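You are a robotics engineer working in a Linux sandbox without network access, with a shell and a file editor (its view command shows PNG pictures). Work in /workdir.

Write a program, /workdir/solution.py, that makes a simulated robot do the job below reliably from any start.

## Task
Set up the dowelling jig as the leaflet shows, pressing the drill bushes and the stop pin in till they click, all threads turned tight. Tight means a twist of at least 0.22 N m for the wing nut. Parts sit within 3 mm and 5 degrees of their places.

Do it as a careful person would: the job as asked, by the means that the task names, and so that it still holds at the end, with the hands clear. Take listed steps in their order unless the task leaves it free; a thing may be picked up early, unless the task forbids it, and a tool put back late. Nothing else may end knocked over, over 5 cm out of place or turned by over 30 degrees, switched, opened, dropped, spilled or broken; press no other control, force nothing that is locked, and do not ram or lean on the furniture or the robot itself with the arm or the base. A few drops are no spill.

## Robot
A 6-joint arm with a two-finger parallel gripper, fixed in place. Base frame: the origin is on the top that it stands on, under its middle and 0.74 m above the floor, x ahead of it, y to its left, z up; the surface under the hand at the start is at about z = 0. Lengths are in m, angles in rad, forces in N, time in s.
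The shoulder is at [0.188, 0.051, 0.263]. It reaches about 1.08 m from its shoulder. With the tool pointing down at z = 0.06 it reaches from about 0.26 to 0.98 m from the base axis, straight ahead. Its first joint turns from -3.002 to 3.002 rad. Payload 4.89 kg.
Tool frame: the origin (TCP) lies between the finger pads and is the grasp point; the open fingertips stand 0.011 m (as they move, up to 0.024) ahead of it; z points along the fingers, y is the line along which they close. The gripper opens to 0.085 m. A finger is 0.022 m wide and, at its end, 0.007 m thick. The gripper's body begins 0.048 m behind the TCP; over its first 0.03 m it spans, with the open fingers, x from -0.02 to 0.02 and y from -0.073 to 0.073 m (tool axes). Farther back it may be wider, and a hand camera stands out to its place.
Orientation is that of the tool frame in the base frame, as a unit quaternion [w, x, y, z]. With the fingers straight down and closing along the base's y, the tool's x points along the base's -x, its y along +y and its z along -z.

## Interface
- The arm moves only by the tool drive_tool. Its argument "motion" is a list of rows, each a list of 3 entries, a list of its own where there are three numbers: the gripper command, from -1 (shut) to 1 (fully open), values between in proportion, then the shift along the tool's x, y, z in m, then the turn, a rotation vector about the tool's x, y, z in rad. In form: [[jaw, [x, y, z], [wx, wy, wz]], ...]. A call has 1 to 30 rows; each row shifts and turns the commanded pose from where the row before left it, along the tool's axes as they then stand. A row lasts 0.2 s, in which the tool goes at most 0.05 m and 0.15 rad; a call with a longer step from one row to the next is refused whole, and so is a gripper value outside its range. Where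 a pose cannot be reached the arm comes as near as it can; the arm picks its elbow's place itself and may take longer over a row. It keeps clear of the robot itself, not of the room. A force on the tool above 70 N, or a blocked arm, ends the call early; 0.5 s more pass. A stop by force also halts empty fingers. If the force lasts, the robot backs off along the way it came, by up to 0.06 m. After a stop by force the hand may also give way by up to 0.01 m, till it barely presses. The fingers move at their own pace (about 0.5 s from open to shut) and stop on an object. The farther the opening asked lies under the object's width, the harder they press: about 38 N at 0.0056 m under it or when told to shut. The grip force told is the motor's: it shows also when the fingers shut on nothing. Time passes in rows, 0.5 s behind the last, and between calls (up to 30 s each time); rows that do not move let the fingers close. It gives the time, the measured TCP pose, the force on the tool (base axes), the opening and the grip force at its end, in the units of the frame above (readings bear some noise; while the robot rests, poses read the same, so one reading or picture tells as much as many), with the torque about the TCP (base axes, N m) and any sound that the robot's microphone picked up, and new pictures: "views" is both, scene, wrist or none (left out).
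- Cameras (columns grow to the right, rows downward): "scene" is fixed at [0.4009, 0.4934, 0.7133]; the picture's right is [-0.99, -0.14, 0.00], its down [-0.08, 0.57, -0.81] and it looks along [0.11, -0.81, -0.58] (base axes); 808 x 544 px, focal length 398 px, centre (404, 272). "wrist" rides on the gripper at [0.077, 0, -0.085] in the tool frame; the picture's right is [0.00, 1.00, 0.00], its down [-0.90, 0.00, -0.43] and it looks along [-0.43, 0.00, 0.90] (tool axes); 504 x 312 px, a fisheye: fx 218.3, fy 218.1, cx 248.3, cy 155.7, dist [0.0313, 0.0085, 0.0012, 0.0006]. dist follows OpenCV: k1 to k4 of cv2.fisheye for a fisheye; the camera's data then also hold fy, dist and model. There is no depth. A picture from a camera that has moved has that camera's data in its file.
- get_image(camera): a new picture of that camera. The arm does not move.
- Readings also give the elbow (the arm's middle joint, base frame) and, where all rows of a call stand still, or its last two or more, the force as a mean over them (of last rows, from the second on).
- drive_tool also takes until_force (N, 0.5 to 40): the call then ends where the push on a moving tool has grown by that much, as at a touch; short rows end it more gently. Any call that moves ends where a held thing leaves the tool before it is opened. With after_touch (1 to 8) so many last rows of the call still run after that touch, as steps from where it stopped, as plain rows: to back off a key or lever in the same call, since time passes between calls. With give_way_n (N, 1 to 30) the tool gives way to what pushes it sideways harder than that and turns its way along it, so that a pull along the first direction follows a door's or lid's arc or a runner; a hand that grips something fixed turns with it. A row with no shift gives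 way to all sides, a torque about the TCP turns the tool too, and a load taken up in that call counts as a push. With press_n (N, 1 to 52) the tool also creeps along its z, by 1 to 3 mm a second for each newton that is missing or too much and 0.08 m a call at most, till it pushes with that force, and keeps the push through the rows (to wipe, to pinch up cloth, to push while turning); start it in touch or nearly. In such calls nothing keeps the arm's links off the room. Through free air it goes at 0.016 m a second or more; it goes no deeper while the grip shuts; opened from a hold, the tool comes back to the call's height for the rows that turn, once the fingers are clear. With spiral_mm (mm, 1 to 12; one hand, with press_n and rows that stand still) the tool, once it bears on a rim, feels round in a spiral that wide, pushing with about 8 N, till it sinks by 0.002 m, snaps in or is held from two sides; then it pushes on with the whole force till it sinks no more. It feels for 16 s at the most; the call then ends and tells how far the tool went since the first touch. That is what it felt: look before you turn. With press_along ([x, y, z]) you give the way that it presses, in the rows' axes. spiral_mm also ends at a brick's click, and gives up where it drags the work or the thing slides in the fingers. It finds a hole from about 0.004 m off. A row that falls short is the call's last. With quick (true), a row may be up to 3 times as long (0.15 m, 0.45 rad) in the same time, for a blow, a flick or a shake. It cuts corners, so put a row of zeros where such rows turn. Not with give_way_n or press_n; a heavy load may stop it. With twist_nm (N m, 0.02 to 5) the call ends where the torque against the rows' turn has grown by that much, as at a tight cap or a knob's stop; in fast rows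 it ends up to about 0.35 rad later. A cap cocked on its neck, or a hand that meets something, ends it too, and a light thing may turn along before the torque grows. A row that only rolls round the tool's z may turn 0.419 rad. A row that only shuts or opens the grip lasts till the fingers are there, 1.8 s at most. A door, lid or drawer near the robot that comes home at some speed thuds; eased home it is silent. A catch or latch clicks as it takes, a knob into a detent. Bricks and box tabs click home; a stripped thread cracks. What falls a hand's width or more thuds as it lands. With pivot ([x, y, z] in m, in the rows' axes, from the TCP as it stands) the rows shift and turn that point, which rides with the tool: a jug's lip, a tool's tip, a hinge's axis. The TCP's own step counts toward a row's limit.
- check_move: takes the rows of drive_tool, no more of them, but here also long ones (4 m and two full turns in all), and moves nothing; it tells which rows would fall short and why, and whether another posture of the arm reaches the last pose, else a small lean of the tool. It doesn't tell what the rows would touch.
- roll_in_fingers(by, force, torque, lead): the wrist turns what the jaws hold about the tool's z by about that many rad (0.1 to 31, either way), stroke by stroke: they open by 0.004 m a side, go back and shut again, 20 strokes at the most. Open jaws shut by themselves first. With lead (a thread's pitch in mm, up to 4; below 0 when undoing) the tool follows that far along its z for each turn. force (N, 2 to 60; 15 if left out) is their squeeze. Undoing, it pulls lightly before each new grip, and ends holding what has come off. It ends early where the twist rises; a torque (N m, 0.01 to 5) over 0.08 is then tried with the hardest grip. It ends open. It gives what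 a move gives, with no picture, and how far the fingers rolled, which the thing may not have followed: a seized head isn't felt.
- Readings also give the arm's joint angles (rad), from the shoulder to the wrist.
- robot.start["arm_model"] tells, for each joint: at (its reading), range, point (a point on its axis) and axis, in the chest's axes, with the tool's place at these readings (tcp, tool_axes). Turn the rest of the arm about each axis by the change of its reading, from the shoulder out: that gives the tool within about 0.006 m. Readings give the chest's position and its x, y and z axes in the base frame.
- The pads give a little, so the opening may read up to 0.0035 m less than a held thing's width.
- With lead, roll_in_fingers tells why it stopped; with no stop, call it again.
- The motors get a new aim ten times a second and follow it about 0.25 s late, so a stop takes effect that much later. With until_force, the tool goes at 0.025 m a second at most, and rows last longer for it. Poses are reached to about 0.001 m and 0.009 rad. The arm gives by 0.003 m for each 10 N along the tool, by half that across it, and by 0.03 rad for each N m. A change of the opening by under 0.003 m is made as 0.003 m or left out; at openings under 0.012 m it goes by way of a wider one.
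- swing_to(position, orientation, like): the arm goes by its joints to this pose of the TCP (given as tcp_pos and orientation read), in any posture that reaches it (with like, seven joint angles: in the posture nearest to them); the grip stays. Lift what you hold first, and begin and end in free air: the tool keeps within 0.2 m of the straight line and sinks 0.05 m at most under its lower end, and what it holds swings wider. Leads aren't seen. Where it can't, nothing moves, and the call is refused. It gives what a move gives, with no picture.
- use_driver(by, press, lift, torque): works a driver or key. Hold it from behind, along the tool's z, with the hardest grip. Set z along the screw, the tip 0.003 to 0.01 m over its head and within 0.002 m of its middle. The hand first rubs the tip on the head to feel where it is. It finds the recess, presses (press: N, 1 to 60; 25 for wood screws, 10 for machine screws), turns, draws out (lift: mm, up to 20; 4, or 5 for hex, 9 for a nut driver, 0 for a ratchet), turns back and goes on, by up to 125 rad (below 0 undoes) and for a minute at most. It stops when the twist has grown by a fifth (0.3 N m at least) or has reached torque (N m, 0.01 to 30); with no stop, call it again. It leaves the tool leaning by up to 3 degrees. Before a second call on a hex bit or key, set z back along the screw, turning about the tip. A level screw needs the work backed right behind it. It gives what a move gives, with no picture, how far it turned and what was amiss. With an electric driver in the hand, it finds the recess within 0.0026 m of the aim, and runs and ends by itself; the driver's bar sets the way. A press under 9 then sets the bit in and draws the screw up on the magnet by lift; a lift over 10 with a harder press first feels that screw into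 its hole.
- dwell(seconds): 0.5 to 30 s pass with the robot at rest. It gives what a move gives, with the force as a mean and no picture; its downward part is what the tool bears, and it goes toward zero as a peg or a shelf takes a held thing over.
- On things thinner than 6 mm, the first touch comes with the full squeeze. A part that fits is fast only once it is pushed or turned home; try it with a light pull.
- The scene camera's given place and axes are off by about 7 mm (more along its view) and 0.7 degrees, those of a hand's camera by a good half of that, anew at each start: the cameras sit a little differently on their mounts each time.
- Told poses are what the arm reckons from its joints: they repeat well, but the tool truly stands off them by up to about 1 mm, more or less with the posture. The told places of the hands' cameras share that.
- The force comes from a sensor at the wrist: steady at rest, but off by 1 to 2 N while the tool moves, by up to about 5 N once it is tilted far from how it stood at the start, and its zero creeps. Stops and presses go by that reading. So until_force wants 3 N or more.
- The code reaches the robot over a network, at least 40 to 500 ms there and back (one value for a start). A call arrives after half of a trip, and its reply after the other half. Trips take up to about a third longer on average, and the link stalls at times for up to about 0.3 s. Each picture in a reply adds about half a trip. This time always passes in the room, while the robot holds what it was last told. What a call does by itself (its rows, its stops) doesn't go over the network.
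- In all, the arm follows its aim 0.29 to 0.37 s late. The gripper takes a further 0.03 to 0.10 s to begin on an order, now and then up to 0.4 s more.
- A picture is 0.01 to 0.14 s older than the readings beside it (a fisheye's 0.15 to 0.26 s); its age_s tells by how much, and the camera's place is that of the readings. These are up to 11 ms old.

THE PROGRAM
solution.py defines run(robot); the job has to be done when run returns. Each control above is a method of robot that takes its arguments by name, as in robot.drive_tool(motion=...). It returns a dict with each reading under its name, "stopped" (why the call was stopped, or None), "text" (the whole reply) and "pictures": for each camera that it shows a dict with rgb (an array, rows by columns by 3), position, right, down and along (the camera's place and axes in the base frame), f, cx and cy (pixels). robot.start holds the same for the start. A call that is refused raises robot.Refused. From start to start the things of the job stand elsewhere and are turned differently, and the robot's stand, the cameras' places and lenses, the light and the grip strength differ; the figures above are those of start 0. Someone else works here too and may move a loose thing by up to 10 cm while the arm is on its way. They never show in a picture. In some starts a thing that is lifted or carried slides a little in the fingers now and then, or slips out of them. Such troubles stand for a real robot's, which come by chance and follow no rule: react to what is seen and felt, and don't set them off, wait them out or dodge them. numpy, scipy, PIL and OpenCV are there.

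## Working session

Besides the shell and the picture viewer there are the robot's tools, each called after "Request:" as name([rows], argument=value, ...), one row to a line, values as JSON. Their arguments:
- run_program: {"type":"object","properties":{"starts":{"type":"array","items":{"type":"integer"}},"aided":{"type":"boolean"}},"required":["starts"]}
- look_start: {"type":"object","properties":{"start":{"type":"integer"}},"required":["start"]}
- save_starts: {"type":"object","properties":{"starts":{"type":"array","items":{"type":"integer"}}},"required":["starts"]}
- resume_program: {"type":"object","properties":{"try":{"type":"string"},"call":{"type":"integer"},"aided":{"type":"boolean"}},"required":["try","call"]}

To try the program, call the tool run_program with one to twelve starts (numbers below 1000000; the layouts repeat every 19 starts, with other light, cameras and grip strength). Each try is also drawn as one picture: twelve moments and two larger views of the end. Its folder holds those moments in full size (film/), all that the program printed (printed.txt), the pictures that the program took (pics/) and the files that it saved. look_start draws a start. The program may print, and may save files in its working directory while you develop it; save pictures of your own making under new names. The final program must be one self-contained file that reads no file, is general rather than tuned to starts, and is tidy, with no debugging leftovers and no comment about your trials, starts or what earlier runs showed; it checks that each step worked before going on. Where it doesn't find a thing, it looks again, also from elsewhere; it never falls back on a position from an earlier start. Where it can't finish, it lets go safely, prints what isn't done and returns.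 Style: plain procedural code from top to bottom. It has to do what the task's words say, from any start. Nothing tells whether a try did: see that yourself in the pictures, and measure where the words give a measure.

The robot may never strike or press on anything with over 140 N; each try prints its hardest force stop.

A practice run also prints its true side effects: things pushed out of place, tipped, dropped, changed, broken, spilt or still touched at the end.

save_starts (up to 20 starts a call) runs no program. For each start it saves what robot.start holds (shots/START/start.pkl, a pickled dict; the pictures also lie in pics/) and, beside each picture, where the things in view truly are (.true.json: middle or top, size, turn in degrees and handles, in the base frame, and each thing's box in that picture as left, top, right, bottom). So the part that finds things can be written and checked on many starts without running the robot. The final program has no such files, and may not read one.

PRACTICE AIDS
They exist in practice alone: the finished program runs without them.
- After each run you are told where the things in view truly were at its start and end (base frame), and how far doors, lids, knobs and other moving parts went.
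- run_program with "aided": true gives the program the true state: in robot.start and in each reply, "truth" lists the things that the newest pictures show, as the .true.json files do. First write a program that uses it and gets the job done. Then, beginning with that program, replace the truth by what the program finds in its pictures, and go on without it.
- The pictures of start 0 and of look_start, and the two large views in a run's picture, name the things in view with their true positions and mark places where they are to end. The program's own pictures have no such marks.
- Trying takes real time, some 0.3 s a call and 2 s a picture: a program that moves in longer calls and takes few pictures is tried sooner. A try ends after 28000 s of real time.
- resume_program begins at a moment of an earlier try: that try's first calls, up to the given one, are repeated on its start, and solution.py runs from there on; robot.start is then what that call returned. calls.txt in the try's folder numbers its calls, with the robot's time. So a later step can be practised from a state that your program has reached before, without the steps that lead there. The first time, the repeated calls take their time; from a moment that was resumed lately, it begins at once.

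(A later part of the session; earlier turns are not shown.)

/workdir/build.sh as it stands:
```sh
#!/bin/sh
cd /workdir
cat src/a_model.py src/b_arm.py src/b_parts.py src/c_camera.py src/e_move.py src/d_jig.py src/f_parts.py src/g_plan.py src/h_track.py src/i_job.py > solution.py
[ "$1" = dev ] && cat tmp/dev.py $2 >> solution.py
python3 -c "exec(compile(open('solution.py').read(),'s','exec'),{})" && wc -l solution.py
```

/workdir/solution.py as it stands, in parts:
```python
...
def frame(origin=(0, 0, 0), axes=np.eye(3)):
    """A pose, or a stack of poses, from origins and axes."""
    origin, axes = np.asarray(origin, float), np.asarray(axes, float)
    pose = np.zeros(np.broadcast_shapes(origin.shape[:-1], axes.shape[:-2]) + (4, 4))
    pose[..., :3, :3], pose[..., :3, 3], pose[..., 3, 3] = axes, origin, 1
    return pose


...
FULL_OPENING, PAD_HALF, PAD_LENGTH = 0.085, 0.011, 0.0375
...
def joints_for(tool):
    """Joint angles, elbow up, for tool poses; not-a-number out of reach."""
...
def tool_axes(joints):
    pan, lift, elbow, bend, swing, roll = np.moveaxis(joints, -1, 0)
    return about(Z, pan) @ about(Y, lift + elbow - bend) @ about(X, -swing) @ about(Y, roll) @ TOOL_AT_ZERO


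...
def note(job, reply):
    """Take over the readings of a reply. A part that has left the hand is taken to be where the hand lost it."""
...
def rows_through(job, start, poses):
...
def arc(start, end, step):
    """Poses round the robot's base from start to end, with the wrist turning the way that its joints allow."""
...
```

```bash
cd /workdir && cat src/i_job.py && cat tmp/dev.py && ls runs/045_start9517 && head -30 runs/045_start9517/calls.txt | cut -c1-250
```

```text
# ---------------------------------------------------------------- handling one part

def rise(job, height=LIFT):
    """Go straight up, as far as the arm can."""
    job.aim = job.tool if np.linalg.norm(job.aim[:3, 3] - job.tool[:3, 3]) > 0.002 else job.aim
    return slide(job, shifted(job.aim, Z * height), 0.02)


def lower(job, tool, force):
    """Go gently down to a pose or to a touch. Gives how far above the pose the hand stands."""
    slide(job, tool, 0.002 if job.aim[2, 3] - tool[2, 3] < 0.058 else 0.003, until_force=force)
    return job.tool[2, 3] - tool[2, 3]


def let_go(job, slack=0.004):
    """Open the fingers a little, go straight up, then open them wide."""
    if job.held:
        job.held.pose, job.held = job.tool @ job.held.in_hand, None
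    if job.opening == 0:
        set_fingers(job, job.reply["width"] + 2 * slack)
    rise(job)
    set_fingers(job, FULL_OPENING)


def go_over(job, point, yaws, opening, sweep=0.0):
    """Hover with the fingers straight down over a point for their tips, at the best of the yaws.

    The wrist must be free to turn on by `sweep`. Gives the tool's pose with the tips at the point.
    """
    tools = frame(point + Z * tip_reach(opening), about(Z, yaws) @ DOWN)
    turns = tools[:, None] @ frame(axes=about(Z, np.linspace(0, sweep, 9)))
    solids = [solid for solid in obstacles(job) if gap_to(solid, point) > 0.012]
    rooms = clearance(job, turns.reshape(-1, 4, 4), opening, solids).reshape(len(tools), -1).min(1)
    rolls = joints_for(tools)[:, 5]
    costs = np.where((rooms > 0.001) & (rolls + sweep < job.limits[5, 1] - 0.07),
                     np.abs(rolls + sweep / 2) - 200 * np.minimum(rooms, 0.015), np.inf)
    for index in np.argsort(costs)[:min(np.isfinite(costs).sum(), 4)]:
        if travel(job, shifted(tools[index], Z * 0.04)):
            return tools[index]
    return None


def pick(job, part, plan):
    """Take the part up. False if it has moved, is out of reach or did not come along."""
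    kind, grip, part.pose = part.kind, plan.grip, part.pose @ plan.spin
    part.failed.append((plan.hold, part.pose @ grip))
    if not travel(job, shifted(part.pose @ grip, Z * LIFT)):
        return False
    solids, view = obstacles(job, part), snap(job)
    if best_views([view], middle_of(part) - Z * 0.02, solids, 1):
        score, pose = refine(kind, part.pose, [view], solids, on_flat(kind, 0.001))
        if score < 0.15 or np.linalg.norm(spot(pose, kind.middle) - middle_of(part)) > 0.005:
            return False
    part.pose = refine(kind, part.pose, part.views + [view], solids, on_flat(kind, 0.0007))[1]
    tool = part.pose @ grip
    set_fingers(job, plan.opening)
    if not (within_reach(job, line(job.aim, tool)) and slide(job, shifted(tool, Z * 0.032))):
        let_go(job)
        return False
    above = lowest_tip(tool, plan.hold.width) - floor_of(job, part)
    advance = lowest_tip(tool, plan.opening) - lowest_tip(tool, plan.hold.width)
    deeper = above + advance + 0.003 if above < 0.002 else 0
    lower(job, shifted(tool, -Z * deeper), 5)
    short = job.tool[2, 3] - tool[2, 3]
    if job.reply["stopped"]:
        rise(job, advance + 0.0005)
    width = set_fingers(job, 0) if short < 0.002 else 0
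    least = plan.hold.width - 0.0045 if plan.hold.square else 0.55 * plan.hold.width
    if not least < width < plan.hold.width + 0.003:
        let_go(job)
        return False
    part.in_hand, job.held = inverse(grip), part
    part.in_hand[[0, 2], 3] = (inverse(job.tool) @ part.pose)[[0, 2], 3]
    part.failed.pop()
    rise(job)
    return job.held is part


def carry(job, part, plan, goals, height):
    """Hold the part that high over the best of the goals that the arm gets to, and give that goal."""
    for level in GRASP_LEVELS:
        tools, costs = goal_costs(job, part, goals, plan.grip[None], plan.hold.width, level)
        costs = costs[:, 0] + 0.05 * np.abs(joints_for(tools[:, 0]) - joints_for(job.aim)).sum(1)
        for index in np.argsort(costs)[:min(np.isfinite(costs).sum(), 6)]:
            over = shifted(goals.poses[index] @ inverse(part.in_hand), Z * height)
            if travel(job, over) and within_reach(job, line(over, tools[index, 0])):
                return goals.poses[index]
            if not job.held:
                return None
    return None


def set_down(job, part, plan):
    """Lay the held part on free bench."""
    goal = carry(job, part, plan, bench_places(job, part), LIFT)
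    if goal is not None:
        tool = goal @ inverse(part.in_hand)
        slide(job, shifted(tool, Z * 0.02))
        lower(job, shifted(tool, -Z * 0.002), 4)
    elif job.held:
        lower(job, shifted(job.aim, -Z * job.aim[2, 3]), 4)
    let_go(job)


def insert(job, part, plan):
    """Put the held part on its stud or into its hole. True if it went in far enough to be let go."""
    kind, grip = part.kind, inverse(part.in_hand)
    mouth = kind.shank or STUD_TOP - part.seat[2, 3]
    short = short_of_seat(kind, grip, job.reply["width"])
    captive = max(short + 0.003, 0.009)
    goal = carry(job, part, plan, part.seats, mouth + 0.016)
    if goal is None:
        return False
    for twist, spiral in ((0, 4), (0.007, 6), (-0.007, 6))[:3 if kind is BAR else 2]:
        tool = goal @ frame(axes=about(Z, twist)) @ grip
        if slide(job, shifted(tool, Z * (mouth + 0.008)), 0.01):
            lower(job, shifted(tool, Z * (short - 0.002)), 5)
            for feel in ({}, {"spiral_mm": spiral}):
                if job.held and job.tool[2, 3] - tool[2, 3] > captive:
                    rest(job, 3, press_n=8, press_along=(-job.tool[2, :3]).tolist(), **feel)
        if not job.held or job.tool[2, 3] - tool[2, 3] <= captive:
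            return job.held is part
        rise(job, tool[2, 3] + mouth + 0.016 - job.tool[2, 3])
    return False


def drag_free(job, part):
    """Draw a part that no grasp fits toward free space, with the shut fingertips resting on it."""
    middle, hull = middle_of(part), apply(part.pose, part.kind.hull)
    shifts = 0.035 * ANY_YAW[:, :3, 0]
    ways = hull[hull[:, 2] > middle[2] - 0.005] + shifts[:, None, None] * np.array([0.3, 0.6, 1])[:, None, None]
    beside = [solid for solid in obstacles(job, part) if solid.corners[:, 2].max() > hull[:, 2].min() + 0.005]
    room = np.min([gap_to(solid, ways).min(-1) for solid in beside], 0)
    from_open_bench = np.linalg.norm(middle + shifts - spot(job.jig, (0, -0.12, 0)), axis=1)
    merit = np.minimum(room, 0.04).sum(1) - 0.3 * from_open_bench
    tool = go_over(job, hull[hull[:, 2] > hull[:, 2].max() - 0.001].mean(0), yaw_of(ANY_YAW), 0)
    if tool is not None:
        set_fingers(job, 0)
        lower(job, shifted(tool, -Z * 0.014), 4)
        slide(job, shifted(job.aim, shifts[merit.argmax()]), 0.003, press_n=4)
        part.pose = shifted(part.pose, shifts[merit.argmax()])
        rise(job)
        set_fingers(job, FULL_OPENING)


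def place(job, part):
    """Bring a loose part to its stud or hole, by way of the bench if it cannot be held rightly at once."""
    for _ in range(14):
        if not locate(job, part):
            return False
        if on_seat(part):
            return True
        check_neighbours(job, part)
        plan = plan_grasp(job, part)
        if plan is None:
            drag_free(job, part)
            part.failed = []
        elif pick(job, part, plan):
            if plan.direct and insert(job, part, plan):
                let_go(job)
                if part.kind.shank or measure_on_seat(job, part):
                    return True
            elif job.held:
                set_down(job, part, plan)
        if job.opening != FULL_OPENING:
            let_go(job)
    return False


# ---------------------------------------------------------------- making a part fast

def over_seat(part, height):
    return part.seat[:3, 3] + Z * height


def press_on(job, part):
    """Feel with the shut fingers that a bush or the pin stands in its hole, and press it past its click."""
    tool = go_over(job, over_seat(part, part.kind.height), yaw_of(ANY_YAW), 0)
    if tool is None:
        return False
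    set_fingers(job, 0)
    proud = lower(job, shifted(tool, -Z * 0.003), 4) - 0.003
    stands = bool(job.reply["stopped"]) and proud < 0.0105
    for force in (15, 28, 40, 52, 52):
        if stands and (force < 30 or not job.clicked):
            rest(job, 4, press_n=force)
    rise(job)
    set_fingers(job, FULL_OPENING)
    return stands


def straighten(job, part):
    """Pinch the head of a bush or the pin crosswise, so that it stands true in its hole."""
    opening = part.kind.holds[0].width + 0.016
    for slant in (np.pi / 4, -np.pi / 4):
        yaws = yaw_of(job.jig) + slant + np.array([0, np.pi])
        tool = go_over(job, over_seat(part, part.kind.height - 0.006), yaws, opening)
        if tool is not None:
            set_fingers(job, opening)
            if lower(job, tool, 5) < 0.003:
                set_fingers(job, 0)
            let_go(job)


def press_home(job, part):
    """Press a bush or the pin in until it clicks; one that jams is set straight first."""
    for _ in range(3):
        if not press_on(job, part):
            part.pose = shifted(part.seat, Z * part.kind.shank)
            return False
        if job.clicked:
            part.pose = part.seat
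            return True
        straighten(job, part)
    return False


def screwed(tool, angle, steps, lead=0.0):
    """Poses that turn the tool clockwise about its axis, following a thread with that lead."""
    angles = np.linspace(0, angle, steps + 1)[1:]
    return tool @ frame(angles[:, None] * Z * lead / (2 * np.pi), about(Z, angles))


def run_down(job, part):
    """Turn the wing nut by its wing tips, half a turn at a time, until it bears on the bar."""
    opening = 0.052
    tool = go_over(job, over_seat(part, 0.009), yaw_of(part.pose) + np.array([0.5, 1.5]) * np.pi, opening, 2.7)
    if tool is None:
        return False
    set_fingers(job, opening)
    if lower(job, tool, 6) > 0.003:
        return False
    stroke = min(np.pi, job.limits[5, 1] - 0.05 - joints_for(tool)[5])
    for _ in range(20):
        if abs(set_fingers(job, 0) - 0.042) > 0.004:
            return False
        whole = drive(job, screwed(job.aim, stroke, 14, THREAD_LEAD), twist_nm=0.12)
        part.pose = frame(part.seat[:3, 3], about(Z, yaw_of(job.tool) + np.pi / 2))
        set_fingers(job, opening)
        if not whole:
            return True
        tool = frame(tool[:3, 3], job.aim[:3, :3])
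        drive(job, screwed(tool, -np.pi, 8))
        stroke = np.pi
    return False


def bears_on_bar(job, part):
    """Feel for the tops of the wings, from the grip on their tips, to tell whether the nut is right down."""
    opening = 0.032
    tool = frame(over_seat(part, NUT.height + tip_reach(opening)), job.aim[:3, :3])
    slide(job, shifted(tool, Z * 0.012), 0.01)
    set_fingers(job, opening)
    return abs(lower(job, shifted(tool, -Z * 0.004), 4) - 0.004) < 0.002


def tighten(job, part):
    """Turn the nut tight with the half-open fingers as a fork on its wings."""
    opening, lag = 0.024, 0.73
    tool = go_over(job, over_seat(part, 0.004), yaw_of(part.pose) + np.array([0, np.pi]), opening, 2.2)
    if tool is None:
        return False
    set_fingers(job, opening)
    if lower(job, tool, 6) > 0.003:
        return False
    rest(job, 3)
    idle, twists = job.reply["ft_torque"][2], [0]
    drive(job, screwed(job.aim, lag - 0.15, 5), twist_nm=0.2)
    for _ in range(5):
        drive(job, screwed(job.aim, 0.6, 30), twist_nm=0.33)
        if "torque" in (job.reply["stopped"] or ""):
            break
    while len(twists) < 70 and np.sum(np.array(twists) > TIGHT) < 2:
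        drive(job, list(screwed(job.aim, 0.025 if max(twists) > 0.15 else 0.04, 1)) * 3)
        twists.append(job.reply["ft_torque"][2] - idle)
    part.pose = frame(part.seat[:3, 3], about(Z, yaw_of(job.tool) + lag))
    drive(job, screwed(job.tool, -0.15, 1))
    return np.sum(np.array(twists) > TIGHT) >= 2


def screw_on(job, part):
    """Run a wing nut down its stud and turn it tight."""
    for _ in range(3):
        done = run_down(job, part) and bears_on_bar(job, part)
        let_go(job)
        if done:
            done = tighten(job, part)
            let_go(job)
        if done or not measure_on_seat(job, part):
            return done
    return False


# ---------------------------------------------------------------- the job

def new_job(robot):
    job = SimpleNamespace(robot=robot, parts=[], held=None, jig=None, fixed=[], views=[], clicked=False,
                          opening=FULL_OPENING, camera_error=np.eye(4))
    note(job, robot.start)
    job.aim = job.tool
    job.limits = np.delete(np.array(robot.start["arm_model"]["range"]), 2, 0)
    job.camera_told = inverse(job.tool) @ view_of(robot.start["pictures"]["wrist"]).told
    return job


def parts_in_order(jig):
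    """The leaflet's steps: each part with its seat."""
    steps = [(RISER, (x, STUD_Y, PLATE_TOP)) for x in (-STUD_X, STUD_X)] + [(BAR, (0, STUD_Y, RISER_TOP))]
    steps += [(NUT, (x, STUD_Y, BAR_TOP)) for x in (-STUD_X, STUD_X)]
    steps += [(kind, (x, STUD_Y, BAR_TOP - kind.shank)) for kind, (_, _, x, _) in zip(BUSH_KINDS, BUSHES)]
    steps += [(PIN, PIN_HOLE + (PLATE_TOP - PIN.shank,))]
    parts = []
    for kind, at in steps:
        poses = jig @ frame(at) @ ANY_YAW[::24 if kind is BAR else 1]
        parts.append(SimpleNamespace(kind=kind, seat=poses[0], pose=None, in_hand=None, fitted=False, failed=[],
                                     views=[], seats=SimpleNamespace(poses=poses, costs=np.zeros(len(poses)))))
    return parts


def fit(job, part):
    """Put the part in its place and make it fast."""
    job.clicked = False
    fasten = screw_on if part.kind is NUT else press_home if part.kind.shank else None
    for _ in range(3):
        if not place(job, part):
            return False
        if fasten is None or fasten(job, part):
            return True
    return False


def assemble(job):
    for part in job.parts:
        part.fitted = part.fitted or fit(job, part)
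        if not part.fitted:
            break


def withdraw(job):
    """Put down whatever is still held, and take the open hand well clear of the work."""
    if job.held:
        lower(job, shifted(job.aim, -Z * job.aim[2, 3]), 4)
        let_go(job)
    travel(job, raised(job.aim, 0.2))
    set_fingers(job, FULL_OPENING)


def run(robot):
    job = new_job(robot)
    if not any(find_jig(job) for _ in range(3)):
        print("Nothing is done: the jig was not found.")
        return
    job.parts = parts_in_order(job.jig)
    try:
        map_parts(job)
        assemble(job)
    finally:
        withdraw(job)
        missing = [part.kind.name for part in job.parts if not part.fitted]
        print("Not done: " + ", ".join(missing) + "." if missing else "The jig is set up.")


# ======== development harness (not part of the final file)
import time as _time, functools as _ft, pickle as _pk
np.set_printoptions(precision=2, suppress=True, linewidth=200)
_S = SimpleNamespace(depth=0, truth=[], job=None, calls=0, t0=_time.time())
def _log(*a):
    with open('log.txt', 'a') as f: print('%4d %5.0fs' % (_S.calls, _S.job.reply['time'] if _S.job else 0), ' ' * _S.depth, *a, file=f)
def _true(part):
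    key = part.kind.name.split()[0] if 'bush' in part.kind.name else part.kind.name.split()[-1]
    pose = _S.job.tool @ part.in_hand if _S.job.held is part else part.pose
    if pose is None: return 'no pose'
    c = spot(pose, part.kind.middle); cj = spot(inverse(_S.job.jig), c) * 1000
    tilt = np.degrees(np.arccos(np.clip(pose[2, 2], -1, 1)))
    txt = 'J%s tilt %.0f' % (cj.round(1), tilt)
    ts = [t for t in _S.truth if key in t['name']]
    if ts:
        t = min(ts, key=lambda t: np.linalg.norm(np.array(t['centre']) - c))
        txt += ' | err %s true tilt %s' % (((c - t['centre']) * 1000).round(1), t['tilt'])
        if part.kind in (NUT, BAR): txt += ' dyaw %.1f' % ((np.degrees(yaw_of(pose)) - t['yaw'] + 90) % 180 - 90)
    return txt
def _wrap(name, pre=False):
    f = globals()[name]
    @_ft.wraps(f)
    def g(job, *a, **k):
        part = a[0] if a and hasattr(a[0], 'kind') else None
        if pre: _log('>', name, part.kind.name if part else '')
        _S.depth += 1; _S.last = None
        r = f(job, *a, **k)
        _S.depth -= 1
        txt = r if isinstance(r, (bool, np.bool_)) or r is None else ''
        if name == 'inspect':
            keep = part.pose; part.pose = r[1]; _log(name, part.kind.name, '%.2f n%d' % (r[0], len(r[2])), _true(part)); part.pose = keep; return r
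        if name == 'locate' and r: return r
        if name == 'plan_grasp' and r:
            T = part.pose @ r.spin @ r.grip
            txt = 'direct %s hold %d tilt %.0f/%.0f open %.0f' % (r.direct, [h is r.hold for h in part.kind.holds].index(True), np.degrees(np.arccos(-T[2, 2].clip(-1, 1))), np.degrees(np.arccos(-r.grip[2, 2].clip(-1, 1))), 1000 * (r.opening - r.hold.width))
        if name == 'carry': txt = r[0] is not None
        if name == 'candidates': txt = len(r)
        _log(name, part.kind.name if part else '', txt, _true(part) if part and name not in ('plan_grasp', 'candidates', 'carry') else '', 'sc %s' % (_S.scores if name == 'measure_in_hand' else round(_S.last, 2)) if _S.last is not None and name in ('inspect', 'measure_in_hand', 'measure_on_seat', 'pick') else '')
        return r
    globals()[name] = g
for _n in ('inspect', 'plan_grasp', 'pick', 'insert', 'set_down', 'measure_on_seat', 'press_home', 'press_on', 'straighten', 'drag_free', 'locate', 'run_down', 'bears_on_bar', 'tighten', 'find_jig', 'map_parts', 'candidates'): _wrap(_n)
_wrap('fit', True)
def _keep(name):
    f = globals()[name]
    def g(*a, **k):
        r = f(*a, **k); _S.last = r[0]; _S.scores = getattr(_S, 'scores', [])[-2:] + [round(float(r[0]), 2)]; return r
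    globals()[name] = g
_keep('refine'); _keep('search')
_carry = carry
def carry(job, part, plan, goals, height):
    r = _carry(job, part, plan, goals, height)
    if job.held and _S.truth:
        job.robot.r.get_image and job.robot.get_image(camera='wrist'); _log('carried', r is not None, _true(part))
    else: _log('carried', r is not None, 'held', job.held is not None)
    return r
_find_jig = find_jig
def find_jig(job):
    r = _find_jig(job)
    if r:
        J = inverse(job.jig); b, l = job.fixed[6].corners, job.fixed[7].corners
        txt = 'block %s' % (spot(J, b.mean(0))[:2] * 1000)
        for t in _S.truth:
            if 'leaflet' in t['name']: txt += ' leaflet err %s yaw %.1f' % (((l[[0, 2, 3, 5]].mean(0) - t['centre']) * 1000)[:2], (np.degrees(np.arctan2(*(l[3] - l[0])[1::-1])) - t['yaw'] + 45) % 90 - 45)
        _log(txt)
    return r
_travel = travel
def travel(job, goal):
    r = _travel(job, goal)
    _S.fails = 0 if r else getattr(_S, 'fails', 0) + 1
    if not r and _S.fails < 4: _log('travel failed', goal[:3, 3] * 1000, joints_for(goal))
    return r
_new_job, _run = new_job, run
class _W:
    def __init__(s, robot): s.r = robot; s.Refused = robot.Refused; s.start = robot.start
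    def __getattr__(s, n):
        def f(**k):
            _S.calls += 1
            try: r = getattr(s.r, n)(**k)
            except s.Refused as e: _log('REFUSED', n, str(e)[:100]); raise
            if r.get('truth'): _S.truth = r['truth']
            if n == 'check_move':
                if 'short' in r['text']: _log('CHK', r['text'][:110])
            elif n != 'get_image':
                extra = [l[:100] for l in r['text'].splitlines() if l.startswith(('heard', 'the tool went', 'out of'))]
                if r['stopped'] or extra or 'press_n' in k or (n == 'drive_tool' and len(k['motion']) == 3 and abs(k['motion'][0][2][2]) > .02):
                    _log('.', {a: b for a, b in k.items() if a not in ('motion', 'press_along')}, 'z %.1f' % (1000 * r['tcp_pos'][2]), 'F', r['contact_force'], 'Tz', r['ft_torque'][2], 'w %.1f' % (1000 * r['width']), 'q %.2f' % r['joint angles'][-1], (r['stopped'] or '').split(';')[0][:90], *extra)
            return r
        return f
def new_job(robot):
    _S.job = _new_job(robot); return _S.job
_STATES = {}
_locate = locate
def locate(job, part):
    if job.held is None: _STATES[_S.calls] = [dict(pose=p.pose, fitted=p.fitted, failed=[], in_hand=p.in_hand) for p in job.parts]
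    return _locate(job, part)
RESUME = {}
def _resumed(robot):
    d = RESUME[min(RESUME, key=lambda t: abs(t - robot.start['time']))]; _S.calls = d['call']
    job = _S.job = SimpleNamespace(robot=robot, parts=[], held=None, jig=d['jig'], fixed=d['fixed'], views=[], clicked=False, opening=FULL_OPENING, camera_error=d['err'], limits=d['limits'], camera_told=d['told'])
    note(job, robot.start); job.aim = job.tool; settle(job, job.tool)
    job.parts = parts_in_order(job.jig)
    if d.get('state'):
        for p, st in zip(job.parts, d['state']): p.__dict__.update(st, failed=[])
    else:
        truth = list(robot.get_image(camera='scene')['truth'])
        for p in job.parts:
            key = p.kind.name.split()[0] if 'bush' in p.kind.name else p.kind.name.split()[-1]
            ts = [t for t in truth if key in t['name']]
            if not ts: continue
            t = min(ts, key=lambda t: np.linalg.norm(np.array(t['centre']) - spot(p.seat, p.kind.middle))); truth.remove(t)
            p.fitted = np.linalg.norm(np.array(t['centre']) - spot(p.seat, p.kind.middle)) < .004
            a = np.radians(t['yaw']); R = about(Z, a) if t['tilt'] < 45 else about(Z, a - (0 if p.kind is NUT else np.pi / 2)) @ LYING
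            p.pose = frame(np.array(t['centre']) - R @ p.kind.middle, R)
    _MAIN(job)
def _MAIN(job):
    assemble(job); withdraw(job); print([p.kind.name for p in job.parts if not p.fitted])
def run(robot):
    try: (_resumed if robot.start['time'] > 0 else _run)(_W(robot))
    finally:
        job = _S.job
        _pk.dump(dict(jig=job.jig, err=job.camera_error, told=job.camera_told, limits=job.limits, fixed=job.fixed, states=_STATES), open('job.pkl', 'wb'))
        print('real %.0f s' % (_time.time() - _S.t0))
calls.txt
film
film.png
job.pkl
log.txt
pics
printed.txt
solution.py
1 0.2 s get_image
2 1.5 s drive_tool
3 1.8 s get_image
4 4.1 s check_move
5 7.4 s drive_tool
6 8.6 s swing_to
7 9.7 s drive_tool
8 10.0 s get_image
9 11.3 s check_move
10 11.5 s check_move
11 11.8 s check_move
12 12.1 s check_move
13 12.5 s check_move
14 12.8 s check_move
15 13.1 s check_move
16 13.4 s check_move
17 13.7 s check_move
18 14.0 s check_move
19 14.3 s check_move
20 14.6 s check_move
21 14.8 s check_move
22 15.1 s check_move
23 15.4 s check_move
24 15.7 s check_move
25 16.0 s check_move
26 16.3 s check_move
27 16.6 s check_move
28 16.9 s check_move
29 17.2 s check_move
30 17.4 s check_move
```

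```bash
cd /workdir && head -60 runs/045_start9517/log.txt | cut -c1-260
```

```text
   9    10s   CHK would fall short: row 2, 3, 4, 5, 6, 7, 8, 9, 10, 11, 12, 13, 14, 15, 16, 17 (row 2: joint 4 at its end (1 is 
  10    10s   CHK would fall short: row 2, 3, 4, 5, 6, 7, 8, 9, 10, 11, 12, 13, 14, 15, 16, 17 (row 2: joint 4 at its end (1 is 
  11    10s   CHK would fall short: row 2, 3, 4, 5, 6, 7, 8, 9, 10, 11, 12, 13, 14, 15, 16, 17 (row 2: joint 4 at its end (1 is 
  12    10s   CHK would fall short: row 2, 3, 4, 5, 6, 7, 8, 9, 10, 11, 12, 13, 14, 15, 16, 17 (row 2: joint 4 at its end (1 is 
  12    10s   travel failed [ 215.64 -551.16  220.03] [-1.62  0.24  1.95  2.3   1.38  2.06]
  13    10s   CHK would fall short: row 2, 3, 4, 5, 6, 7, 8, 9, 10, 11, 12, 13, 14, 15, 16, 17, 18, 19 (row 2: joint 4 at its en
  14    10s   CHK would fall short: row 2, 3, 4, 5, 6, 7, 8, 9, 10, 11, 12, 13, 14, 15, 16, 17, 18, 19 (row 2: joint 4 at its en
  15    10s   CHK would fall short: row 2, 3, 4, 5, 6, 7, 8, 9, 10, 11, 12, 13, 14, 15, 16, 17, 18, 19 (row 2: joint 4 at its en
  16    10s   CHK would fall short: row 2, 3, 4, 5, 6, 7, 8, 9, 10, 11, 12, 13, 14, 15, 16, 17, 18, 19 (row 2: joint 4 at its en
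  16    10s   travel failed [ 237.15 -530.43  220.03] [-1.54  0.2   2.04  2.43  1.47  2.66]
  17    10s   CHK would fall short: row 2, 3, 4, 5, 6, 7, 8, 9, 10, 11, 12, 13, 14, 15, 16, 17 (row 2: joint 4 at its end (1 is 
  18    10s   CHK would fall short: row 2, 3, 4, 5, 6, 7, 8, 9, 10, 11, 12, 13, 14, 15, 16, 17 (row 2: joint 4 at its end (1 is 
  19    10s   CHK would fall short: row 2, 3, 4, 5, 6, 7, 8, 9, 10, 11, 12, 13, 14, 15, 16, 17 (row 2: joint 4 at its end (1 is 
  20    10s   CHK would fall short: row 2, 3, 4, 5, 6, 7, 8, 9, 10, 11, 12, 13, 14, 15, 16, 17 (row 2: joint 4 at its end (1 is 
  20    10s   travel failed [ 240.39 -536.87  222.76] [-1.49  0.22  2.01  2.44  1.57  2.16]
  21    10s   CHK would fall short: row 1, 2, 3, 4, 5, 6, 7, 8, 9, 10, 11, 12, 13, 14, 15, 16, 17 (row 1: joint 4 at its end (1 
  22    10s   CHK would fall short: row 1, 2, 3, 4, 5, 6, 7, 8, 9, 10, 11, 12, 13, 14, 15, 16, 17 (row 1: joint 4 at its end (1 
  23    10s   CHK would fall short: row 1, 2, 3, 4, 5, 6, 7, 8, 9, 10, 11, 12, 13, 14, 15, 16, 17 (row 1: joint 4 at its end (1 
  24    10s   CHK would fall short: row 1, 2, 3, 4, 5, 6, 7, 8, 9, 10, 11, 12, 13, 14, 15, 16, 17 (row 1: joint 4 at its end (1 
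  25    10s   CHK would fall short: row 3, 4, 5, 6, 7, 8, 9, 10, 11, 12, 13, 14, 15, 16, 17 (row 3: joint 4 at its end (1 is at 
  26    10s   CHK would fall short: row 3, 4, 5, 6, 7, 8, 9, 10, 11, 12, 13, 14, 15, 16, 17 (row 3: joint 4 at its end (1 is at 
  27    10s   CHK would fall short: row 3, 4, 5, 6, 7, 8, 9, 10, 11, 12, 13, 14, 15, 16, 17 (row 3: joint 4 at its end (1 is at 
  28    10s   CHK would fall short: row 3, 4, 5, 6, 7, 8, 9, 10, 11, 12, 13, 14, 15, 16, 17 (row 3: joint 4 at its end (1 is at 
  29    10s   CHK would fall short: row 2, 3, 4, 5, 6, 7, 8, 9, 10, 11, 12, 13, 14, 15, 16, 17, 18, 19 (row 2: joint 4 at its en
  30    10s   CHK would fall short: row 2, 3, 4, 5, 6, 7, 8, 9, 10, 11, 12, 13, 14, 15, 16, 17, 18, 19 (row 2: joint 4 at its en
  31    10s   CHK would fall short: row 2, 3, 4, 5, 6, 7, 8, 9, 10, 11, 12, 13, 14, 15, 16, 17, 18, 19 (row 2: joint 4 at its en
  32    10s   CHK would fall short: row 2, 3, 4, 5, 6, 7, 8, 9, 10, 11, 12, 13, 14, 15, 16, 17, 18, 19 (row 2: joint 4 at its en
  33    10s   CHK would fall short: row 3, 4, 5, 6, 7, 8, 9, 10, 11, 12, 13, 14, 15, 16, 17 (row 3: joint 4 at its end (1 is at 
  34    10s   CHK would fall short: row 3, 4, 5, 6, 7, 8, 9, 10, 11, 12, 13, 14, 15, 16, 17 (row 3: joint 4 at its end (1 is at 
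  35    10s   CHK would fall short: row 3, 4, 5, 6, 7, 8, 9, 10, 11, 12, 13, 14, 15, 16, 17 (row 3: joint 4 at its end (1 is at 
  36    10s   CHK would fall short: row 3, 4, 5, 6, 7, 8, 9, 10, 11, 12, 13, 14, 15, 16, 17 (row 3: joint 4 at its end (1 is at 
  37    10s   CHK would fall short: row 2, 3, 4, 5, 6, 7, 8, 9, 10, 11, 12, 13, 14, 15, 16, 17 (row 2: joint 4 at its end (1 is 
  38    10s   CHK would fall short: row 2, 3, 4, 5, 6, 7, 8, 9, 10, 11, 12, 13, 14, 15, 16, 17 (row 2: joint 4 at its end (1 is 
  39    10s   CHK would fall short: row 2, 3, 4, 5, 6, 7, 8, 9, 10, 11, 12, 13, 14, 15, 16, 17 (row 2: joint 4 at its end (1 is 
  40    10s   CHK would fall short: row 2, 3, 4, 5, 6, 7, 8, 9, 10, 11, 12, 13, 14, 15, 16, 17 (row 2: joint 4 at its end (1 is 
  41    10s   CHK would fall short: row 2, 3, 4, 5, 6, 7, 8, 9, 10, 11, 12, 13, 14, 15, 16, 17 (row 2: joint 4 at its end (1 is 
  42    10s   CHK would fall short: row 2, 3, 4, 5, 6, 7, 8, 9, 10, 11, 12, 13, 14, 15, 16, 17 (row 2: joint 4 at its end (1 is 
  43    10s   CHK would fall short: row 2, 3, 4, 5, 6, 7, 8, 9, 10, 11, 12, 13, 14, 15, 16, 17 (row 2: joint 4 at its end (1 is 
  44    10s   CHK would fall short: row 2, 3, 4, 5, 6, 7, 8, 9, 10, 11, 12, 13, 14, 15, 16, 17 (row 2: joint 4 at its end (1 is 
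  45    10s   CHK would fall short: row 2, 3, 4, 5, 6, 7, 8, 9, 10, 11, 12, 13, 14, 15, 16, 17, 18, 19 (row 2: joint 4 at its en
  46    10s   CHK would fall short: row 2, 3, 4, 5, 6, 7, 8, 9, 10, 11, 12, 13, 14, 15, 16, 17, 18, 19 (row 2: joint 4 at its en
  47    10s   CHK would fall short: row 2, 3, 4, 5, 6, 7, 8, 9, 10, 11, 12, 13, 14, 15, 16, 17, 18, 19 (row 2: joint 4 at its en
  48    10s   CHK would fall short: row 2, 3, 4, 5, 6, 7, 8, 9, 10, 11, 12, 13, 14, 15, 16, 17, 18, 19 (row 2: joint 4 at its en
  49    10s   CHK would fall short: row 2, 3, 4, 5, 6, 7, 8, 9, 10, 11, 12, 13, 14, 15, 16, 17 (row 2: joint 4 at its end (1 is 
  50    10s   CHK would fall short: row 2, 3, 4, 5, 6, 7, 8, 9, 10, 11, 12, 13, 14, 15, 16, 17 (row 2: joint 4 at its end (1 is 
  51    10s   CHK would fall short: row 2, 3, 4, 5, 6, 7, 8, 9, 10, 11, 12, 13, 14, 15, 16, 17 (row 2: joint 4 at its end (1 is 
  52    10s   CHK would fall short: row 2, 3, 4, 5, 6, 7, 8, 9, 10, 11, 12, 13, 14, 15, 16, 17 (row 2: joint 4 at its end (1 is 
  53    10s   CHK would fall short: row 1, 2, 3, 4, 5, 6, 7, 8, 9, 10, 11, 12, 13, 14, 15, 16, 17 (row 1: joint 4 at its end (1 
  54    10s   CHK would fall short: row 1, 2, 3, 4, 5, 6, 7, 8, 9, 10, 11, 12, 13, 14, 15, 16, 17 (row 1: joint 4 at its end (1 
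  55    10s   CHK would fall short: row 1, 2, 3, 4, 5, 6, 7, 8, 9, 10, 11, 12, 13, 14, 15, 16, 17 (row 1: joint 4 at its end (1 
  56    10s   CHK would fall short: row 1, 2, 3, 4, 5, 6, 7, 8, 9, 10, 11, 12, 13, 14, 15, 16, 17 (row 1: joint 4 at its end (1 
  57    10s   CHK would fall short: row 8, 9, 10, 11, 12, 13, 14, 15, 16, 17 (row 8: joint 4, 6 at its end (1 is at the shoulder
  58    10s   CHK would fall short: row 8, 9, 10, 11, 12, 13, 14, 15, 16, 17 (row 8: joint 4, 6 at its end (1 is at the shoulder
  59    10s   CHK would fall short: row 8, 9, 10, 11, 12, 13, 14, 15, 16, 17 (row 8: joint 4, 6 at its end (1 is at the shoulder
  60    10s   CHK would fall short: row 8, 9, 10, 11, 12, 13, 14, 15, 16, 17 (row 8: joint 4, 6 at its end (1 is at the shoulder
  61    10s   CHK would fall short: row 4, 5, 6, 7, 8, 9, 10, 11, 12, 13, 14, 15, 16, 17, 18, 19 (row 4: joint 4 at its end (1 i
  62    10s   CHK would fall short: row 4, 5, 6, 7, 8, 9, 10, 11, 12, 13, 14, 15, 16, 17, 18, 19 (row 4: joint 4 at its end (1 i
  63    10s   CHK would fall short: row 4, 5, 6, 7, 8, 9, 10, 11, 12, 13, 14, 15, 16, 17, 18, 19 (row 4: joint 4 at its end (1 i
  64    10s   CHK would fall short: row 4, 5, 6, 7, 8, 9, 10, 11, 12, 13, 14, 15, 16, 17, 18, 19 (row 4: joint 4 at its end (1 i
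  65    10s   CHK would fall short: row 4, 5, 6, 7, 8, 9, 10, 11, 12, 13, 14, 15, 16, 17 (row 4: joint 4 at its end (1 is at the
```

```bash
cd /workdir && ./build.sh && cat >> solution.py <<'EOF'


def run(robot):
    np.set_printoptions(precision=2, suppress=True)
    job = SimpleNamespace(robot=robot, held=None, clicked=False, opening=FULL_OPENING)
    r = robot.drive_tool(motion=[[1, [0,0,0],[0,0,0]]])
    note(job, r); job.aim = job.tool
    print(r["text"][:900]); print(joints_for(job.tool))
    print(robot.start.get("arm_model"))
    j = np.array([-1.62, 0.24, 1.95, 2.3, 1.38, 2.06])
    goal = frame((.21564, -.55116, .22003), tool_axes(j))
    poses = arc(job.tool, goal, 0.04)
    print(joints_for(poses))
    print(robot.check_move(motion=rows_through(job, job.tool, poses[:30]))["text"])
    print(robot.check_move(motion=rows_through(job, job.tool, poses[1::2]))["text"])
    print(robot.check_move(motion=rows_through(job, job.tool, [job.tool] * 2))["text"])
EOF
```

```text
1631 solution.py
```

Request:
resume_program(try="045_start9517", call=8, aided=true)

```text
start 9517: the program ran to its end; ended at 12 s after 4 calls; force stops 0; side effects: none; picture: runs/047_start9517/film.png
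truly, at the start (base frame, m): jig riser middle [0.394, -0.754, 0.012], turned 169.0 degrees; jig riser middle [0.426, -0.812, 0.012], turned 90.0 degrees; guide bar middle [0.353, -0.503, 0.011], turned -44.0 degrees; red drill bush middle [-0.057, -0.407, 0.012], turned 59.0 degrees; yellow drill bush middle [0.342, -0.348, 0.013], turned 49.0 degrees; blue drill bush middle [0.095, -0.233, 0.016], turned -153.0 degrees; stop pin middle [0.127, -0.592, 0.009], turned 104.0 degrees; wing nut middle [0.352, -0.421, 0.009], turned -69.0 degrees; wing nut middle [0.488, -0.464, 0.009], turned 159.0 degrees
truly, at the end (base frame, m): jig riser middle [0.394, -0.754, 0.012], turned 169.0 degrees; jig riser middle [0.426, -0.812, 0.012], turned 90.0 degrees; guide bar middle [0.353, -0.503, 0.011], turned -44.0 degrees; red drill bush middle [-0.057, -0.407, 0.012], turned 59.0 degrees; yellow drill bush middle [0.342, -0.348, 0.013], turned 49.0 degrees; blue drill bush middle [0.095, -0.233, 0.016], turned -153.0 degrees; stop pin middle [0.127, -0.592, 0.009], turned 104.0 degrees; wing nut middle [0.352, -0.421, 0.009], turned -69.0 degrees; wing nut middle [0.488, -0.464, 0.009], turned 159.0 degrees; jig leaflet middle [0.153, -0.859, 0.133], turned 123.0 degrees
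12, 0.0, 0.5222, 4.39369, -1.57097, 1.08943], 'range': [[-2.96706, 2.96706], [-1.65806, 1.95477], [0.0, 0.0], [0.03491, 2.86234], [-1.15192, 4.76475], [-2.96706, 2.96706], [-3.05433, 3.05433]], 'point': [[0.06, 0.0, 0.0], [0.1823, -0.0639, 0.0], [0.1823, -0.0639, 0.0], [-0.0652, -0.2548, 0.3164], [-0.2375, -0.5849, 0.4388], [-0.125, -0.6436, 0.4388], [-0.0786, -0.5549, 0.3389]], 'axis': [[0.0, 0.0, 1.0], [0.8864, -0.4629, 0.0], [0.0, 0.0, 0.0], [0.8864, -0.4629, 0.0], [-0.8864, 0.4629, 0.0], [-0.4629, -0.8864, -0.0011], [0.0004, 0.001, -1.0]], 'slides': [False, False, False, False, False, False, False], 'tcp': [-0.0786, -0.5548, 0.1969], 'tool_axes': [[-1.0, 0.0, -0.0004], [0.0, 1.0, 0.001], [0.0004, 0.001, -1.0]]}
[[-1.27  0.33  1.57  1.95  1.78 -1.68]
 [-1.28  0.32  1.58  1.96  1.76 -1.56]
 [-1.29  0.32  1.59  1.97  1.75 -1.45]
 [-1.3   0.32  1.6   1.98  1.74 -1.34]
 [-1.31  0.31  1.62  1.99  1.73 -1.22]
 [-1.32  0.31  1.63  2.    1.72 -1.11]
 [-1.33  0.31  1.64  2.01  1.7  -0.99]
 [-1.34  0.3   1.65  2.02  1.69 -0.88]
 [-1.35  0.3   1.66  2.03  1.68 -0.77]
 [-1.36  0.3   1.67  2.04  1.67 -0.65]
 [-1.37  0.29  1.69  2.05  1.66 -0.54]
 [-1.38  0.29  1.7   2.06  1.64 -0.43]
 [-1.39  0.29  1.71  2.07  1.63 -0.31]
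 [-1.4   0.28  1.72  2.08  1.62 -0.2 ]
 [-1.41  0.28  1.73  2.09  1.61 -0.09]
 [-1.42  0.28  1.74  2.1   1.6   0.03]
 [-1.43  0.27  1.76  2.11  1.58  0.14]
 [-1.44  0.27  1.77  2.12  1.57  0.26]
 [-1.45  0.27  1.78  2.13  1.56  0.37]
 [-1.46  0.27  1.79  2.14  1.55  0.48]
 [-1.48  0.26  1.8   2.15  1.54  0.6 ]
 [-1.49  0.26  1.82  2.17  1.52  0.71]
 [-1.5   0.26  1.83  2.18  1.51  0.82]
 [-1.51  0.26  1.84  2.19  1.5   0.94]
 [-1.52  0.25  1.85  2.2   1.49  1.05]
 [-1.53  0.25  1.86  2.21  1.48  1.16]
 [-1.54  0.25  1.88  2.22  1.46  1.27]
 [-1.55  0.25  1.89  2.24  1.45  1.39]
 [-1.56  0.25  1.9   2.25  1.44  1.5 ]
 [-1.57  0.25  1.91  2.26  1.43  1.61]
 [-1.58  0.24  1.92  2.27  1.42  1.73]
 [-1.59  0.24  1.94  2.29  1.4   1.84]
 [-1.6   0.24  1.95  2.3   1.39  1.95]
 [-1.61  0.24  1.96  2.31  1.38  2.07]]
would fall short: row 4, 7, 10, 14, 19, 20, 21, 22, 23, 24, 25, 26, 27, 28, 29, 30 (row 4: joint 4 at its end (1 is at the shoulder); short by 0.006 m and 0.122 rad; another posture of the arm reaches the last pose)
would fall short: row 2, 3, 4, 5, 6, 7, 8, 9, 10, 11, 12, 13, 14, 15, 16, 17 (row 2: joint 4 at its end (1 is at the shoulder); short by 0.006 m and 0.122 rad; another posture of the arm reaches the last pose)
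every row is in reach
```

```bash
cd /workdir && head -20 runs/047_start9517/printed.txt | cut -c1-600; ls runs/045_start9517/pics | head
```

```text
time: 11.3
tcp_pos: [0.3261, -0.5681, 0.311]
orientation: [-0.107, -0.257, 0.96, -0.03]
contact_force: [-0.9, -0.6, 0.3]
mean force: [-0.85, -0.55, 0.13]
ft_torque: [0.1, -0.16, 0.02]
width: 0.0853
grip_force: 0.0
joint angles: [-1.264, 0.846, 0.0, 0.707, 4.744, -1.789, 1.349]
elbow: [0.1629, -0.301, 0.5451]
joints allow a turn about the tool's z of: [1.571, -4.363]
chest position: [-0.0, 0.0001, 0.263]
chest axes: [[1.0, 0.0, 0.0], [0.0, 1.0, 0.0], [0.0, 0.0, 1.0]]
[-1.26  0.33  1.56  1.94  1.79 -1.79]
{'at': [-2.05216, 0.73112, 0.0, 0.5222, 4.39369, -1.57097, 1.08943], 'range': [[-2.96706, 2.96706], [-1.65806, 1.95477], [0.0, 0.0], [0.03491, 2.86234], [-1.15192, 4.76475], [-2.96706, 2.96706], [-3.05433, 3.05433]], 'point': [[0.06, 0.0, 0.0], [0.1823, -0.0639, 0.0], [0.1823, -0.0639, 0.0], [-0.0652, -0.2548, 0.3164], [-0.2375, -0.5849, 0.4388], [-0.125, -0.6436, 0.4388], [-0.0786, -0.5549, 0.3389]], 'axis': [[0.0, 0.0, 1.0], [0.8864, -0.4629, 0.0], [0.0, 0.0, 0.0], [0.8864, -0.4629, 0.0], [-0.8864, 0.4629, 0.0], [-0.4629, -0.8864, -0.0011], [0.0004, 0.001, -1.0]], 'slides': [False, False, Fa
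[[-1.27  0.33  1.57  1.95  1.78 -1.68]
 [-1.28  0.32  1.58  1.96  1.76 -1.56]
 [-1.29  0.32  1.59  1.97  1.75 -1.45]
 [-1.3   0.32  1.6   1.98  1.74 -1.34]
 [-1.31  0.31  1.62  1.99  1.73 -1.22]
000_scene.json
000_scene.png
000_wrist.json
000_wrist.png
001_scene.json
001_scene.png
003_wrist.json
003_wrist.png
009_wrist.json
009_wrist.png
```

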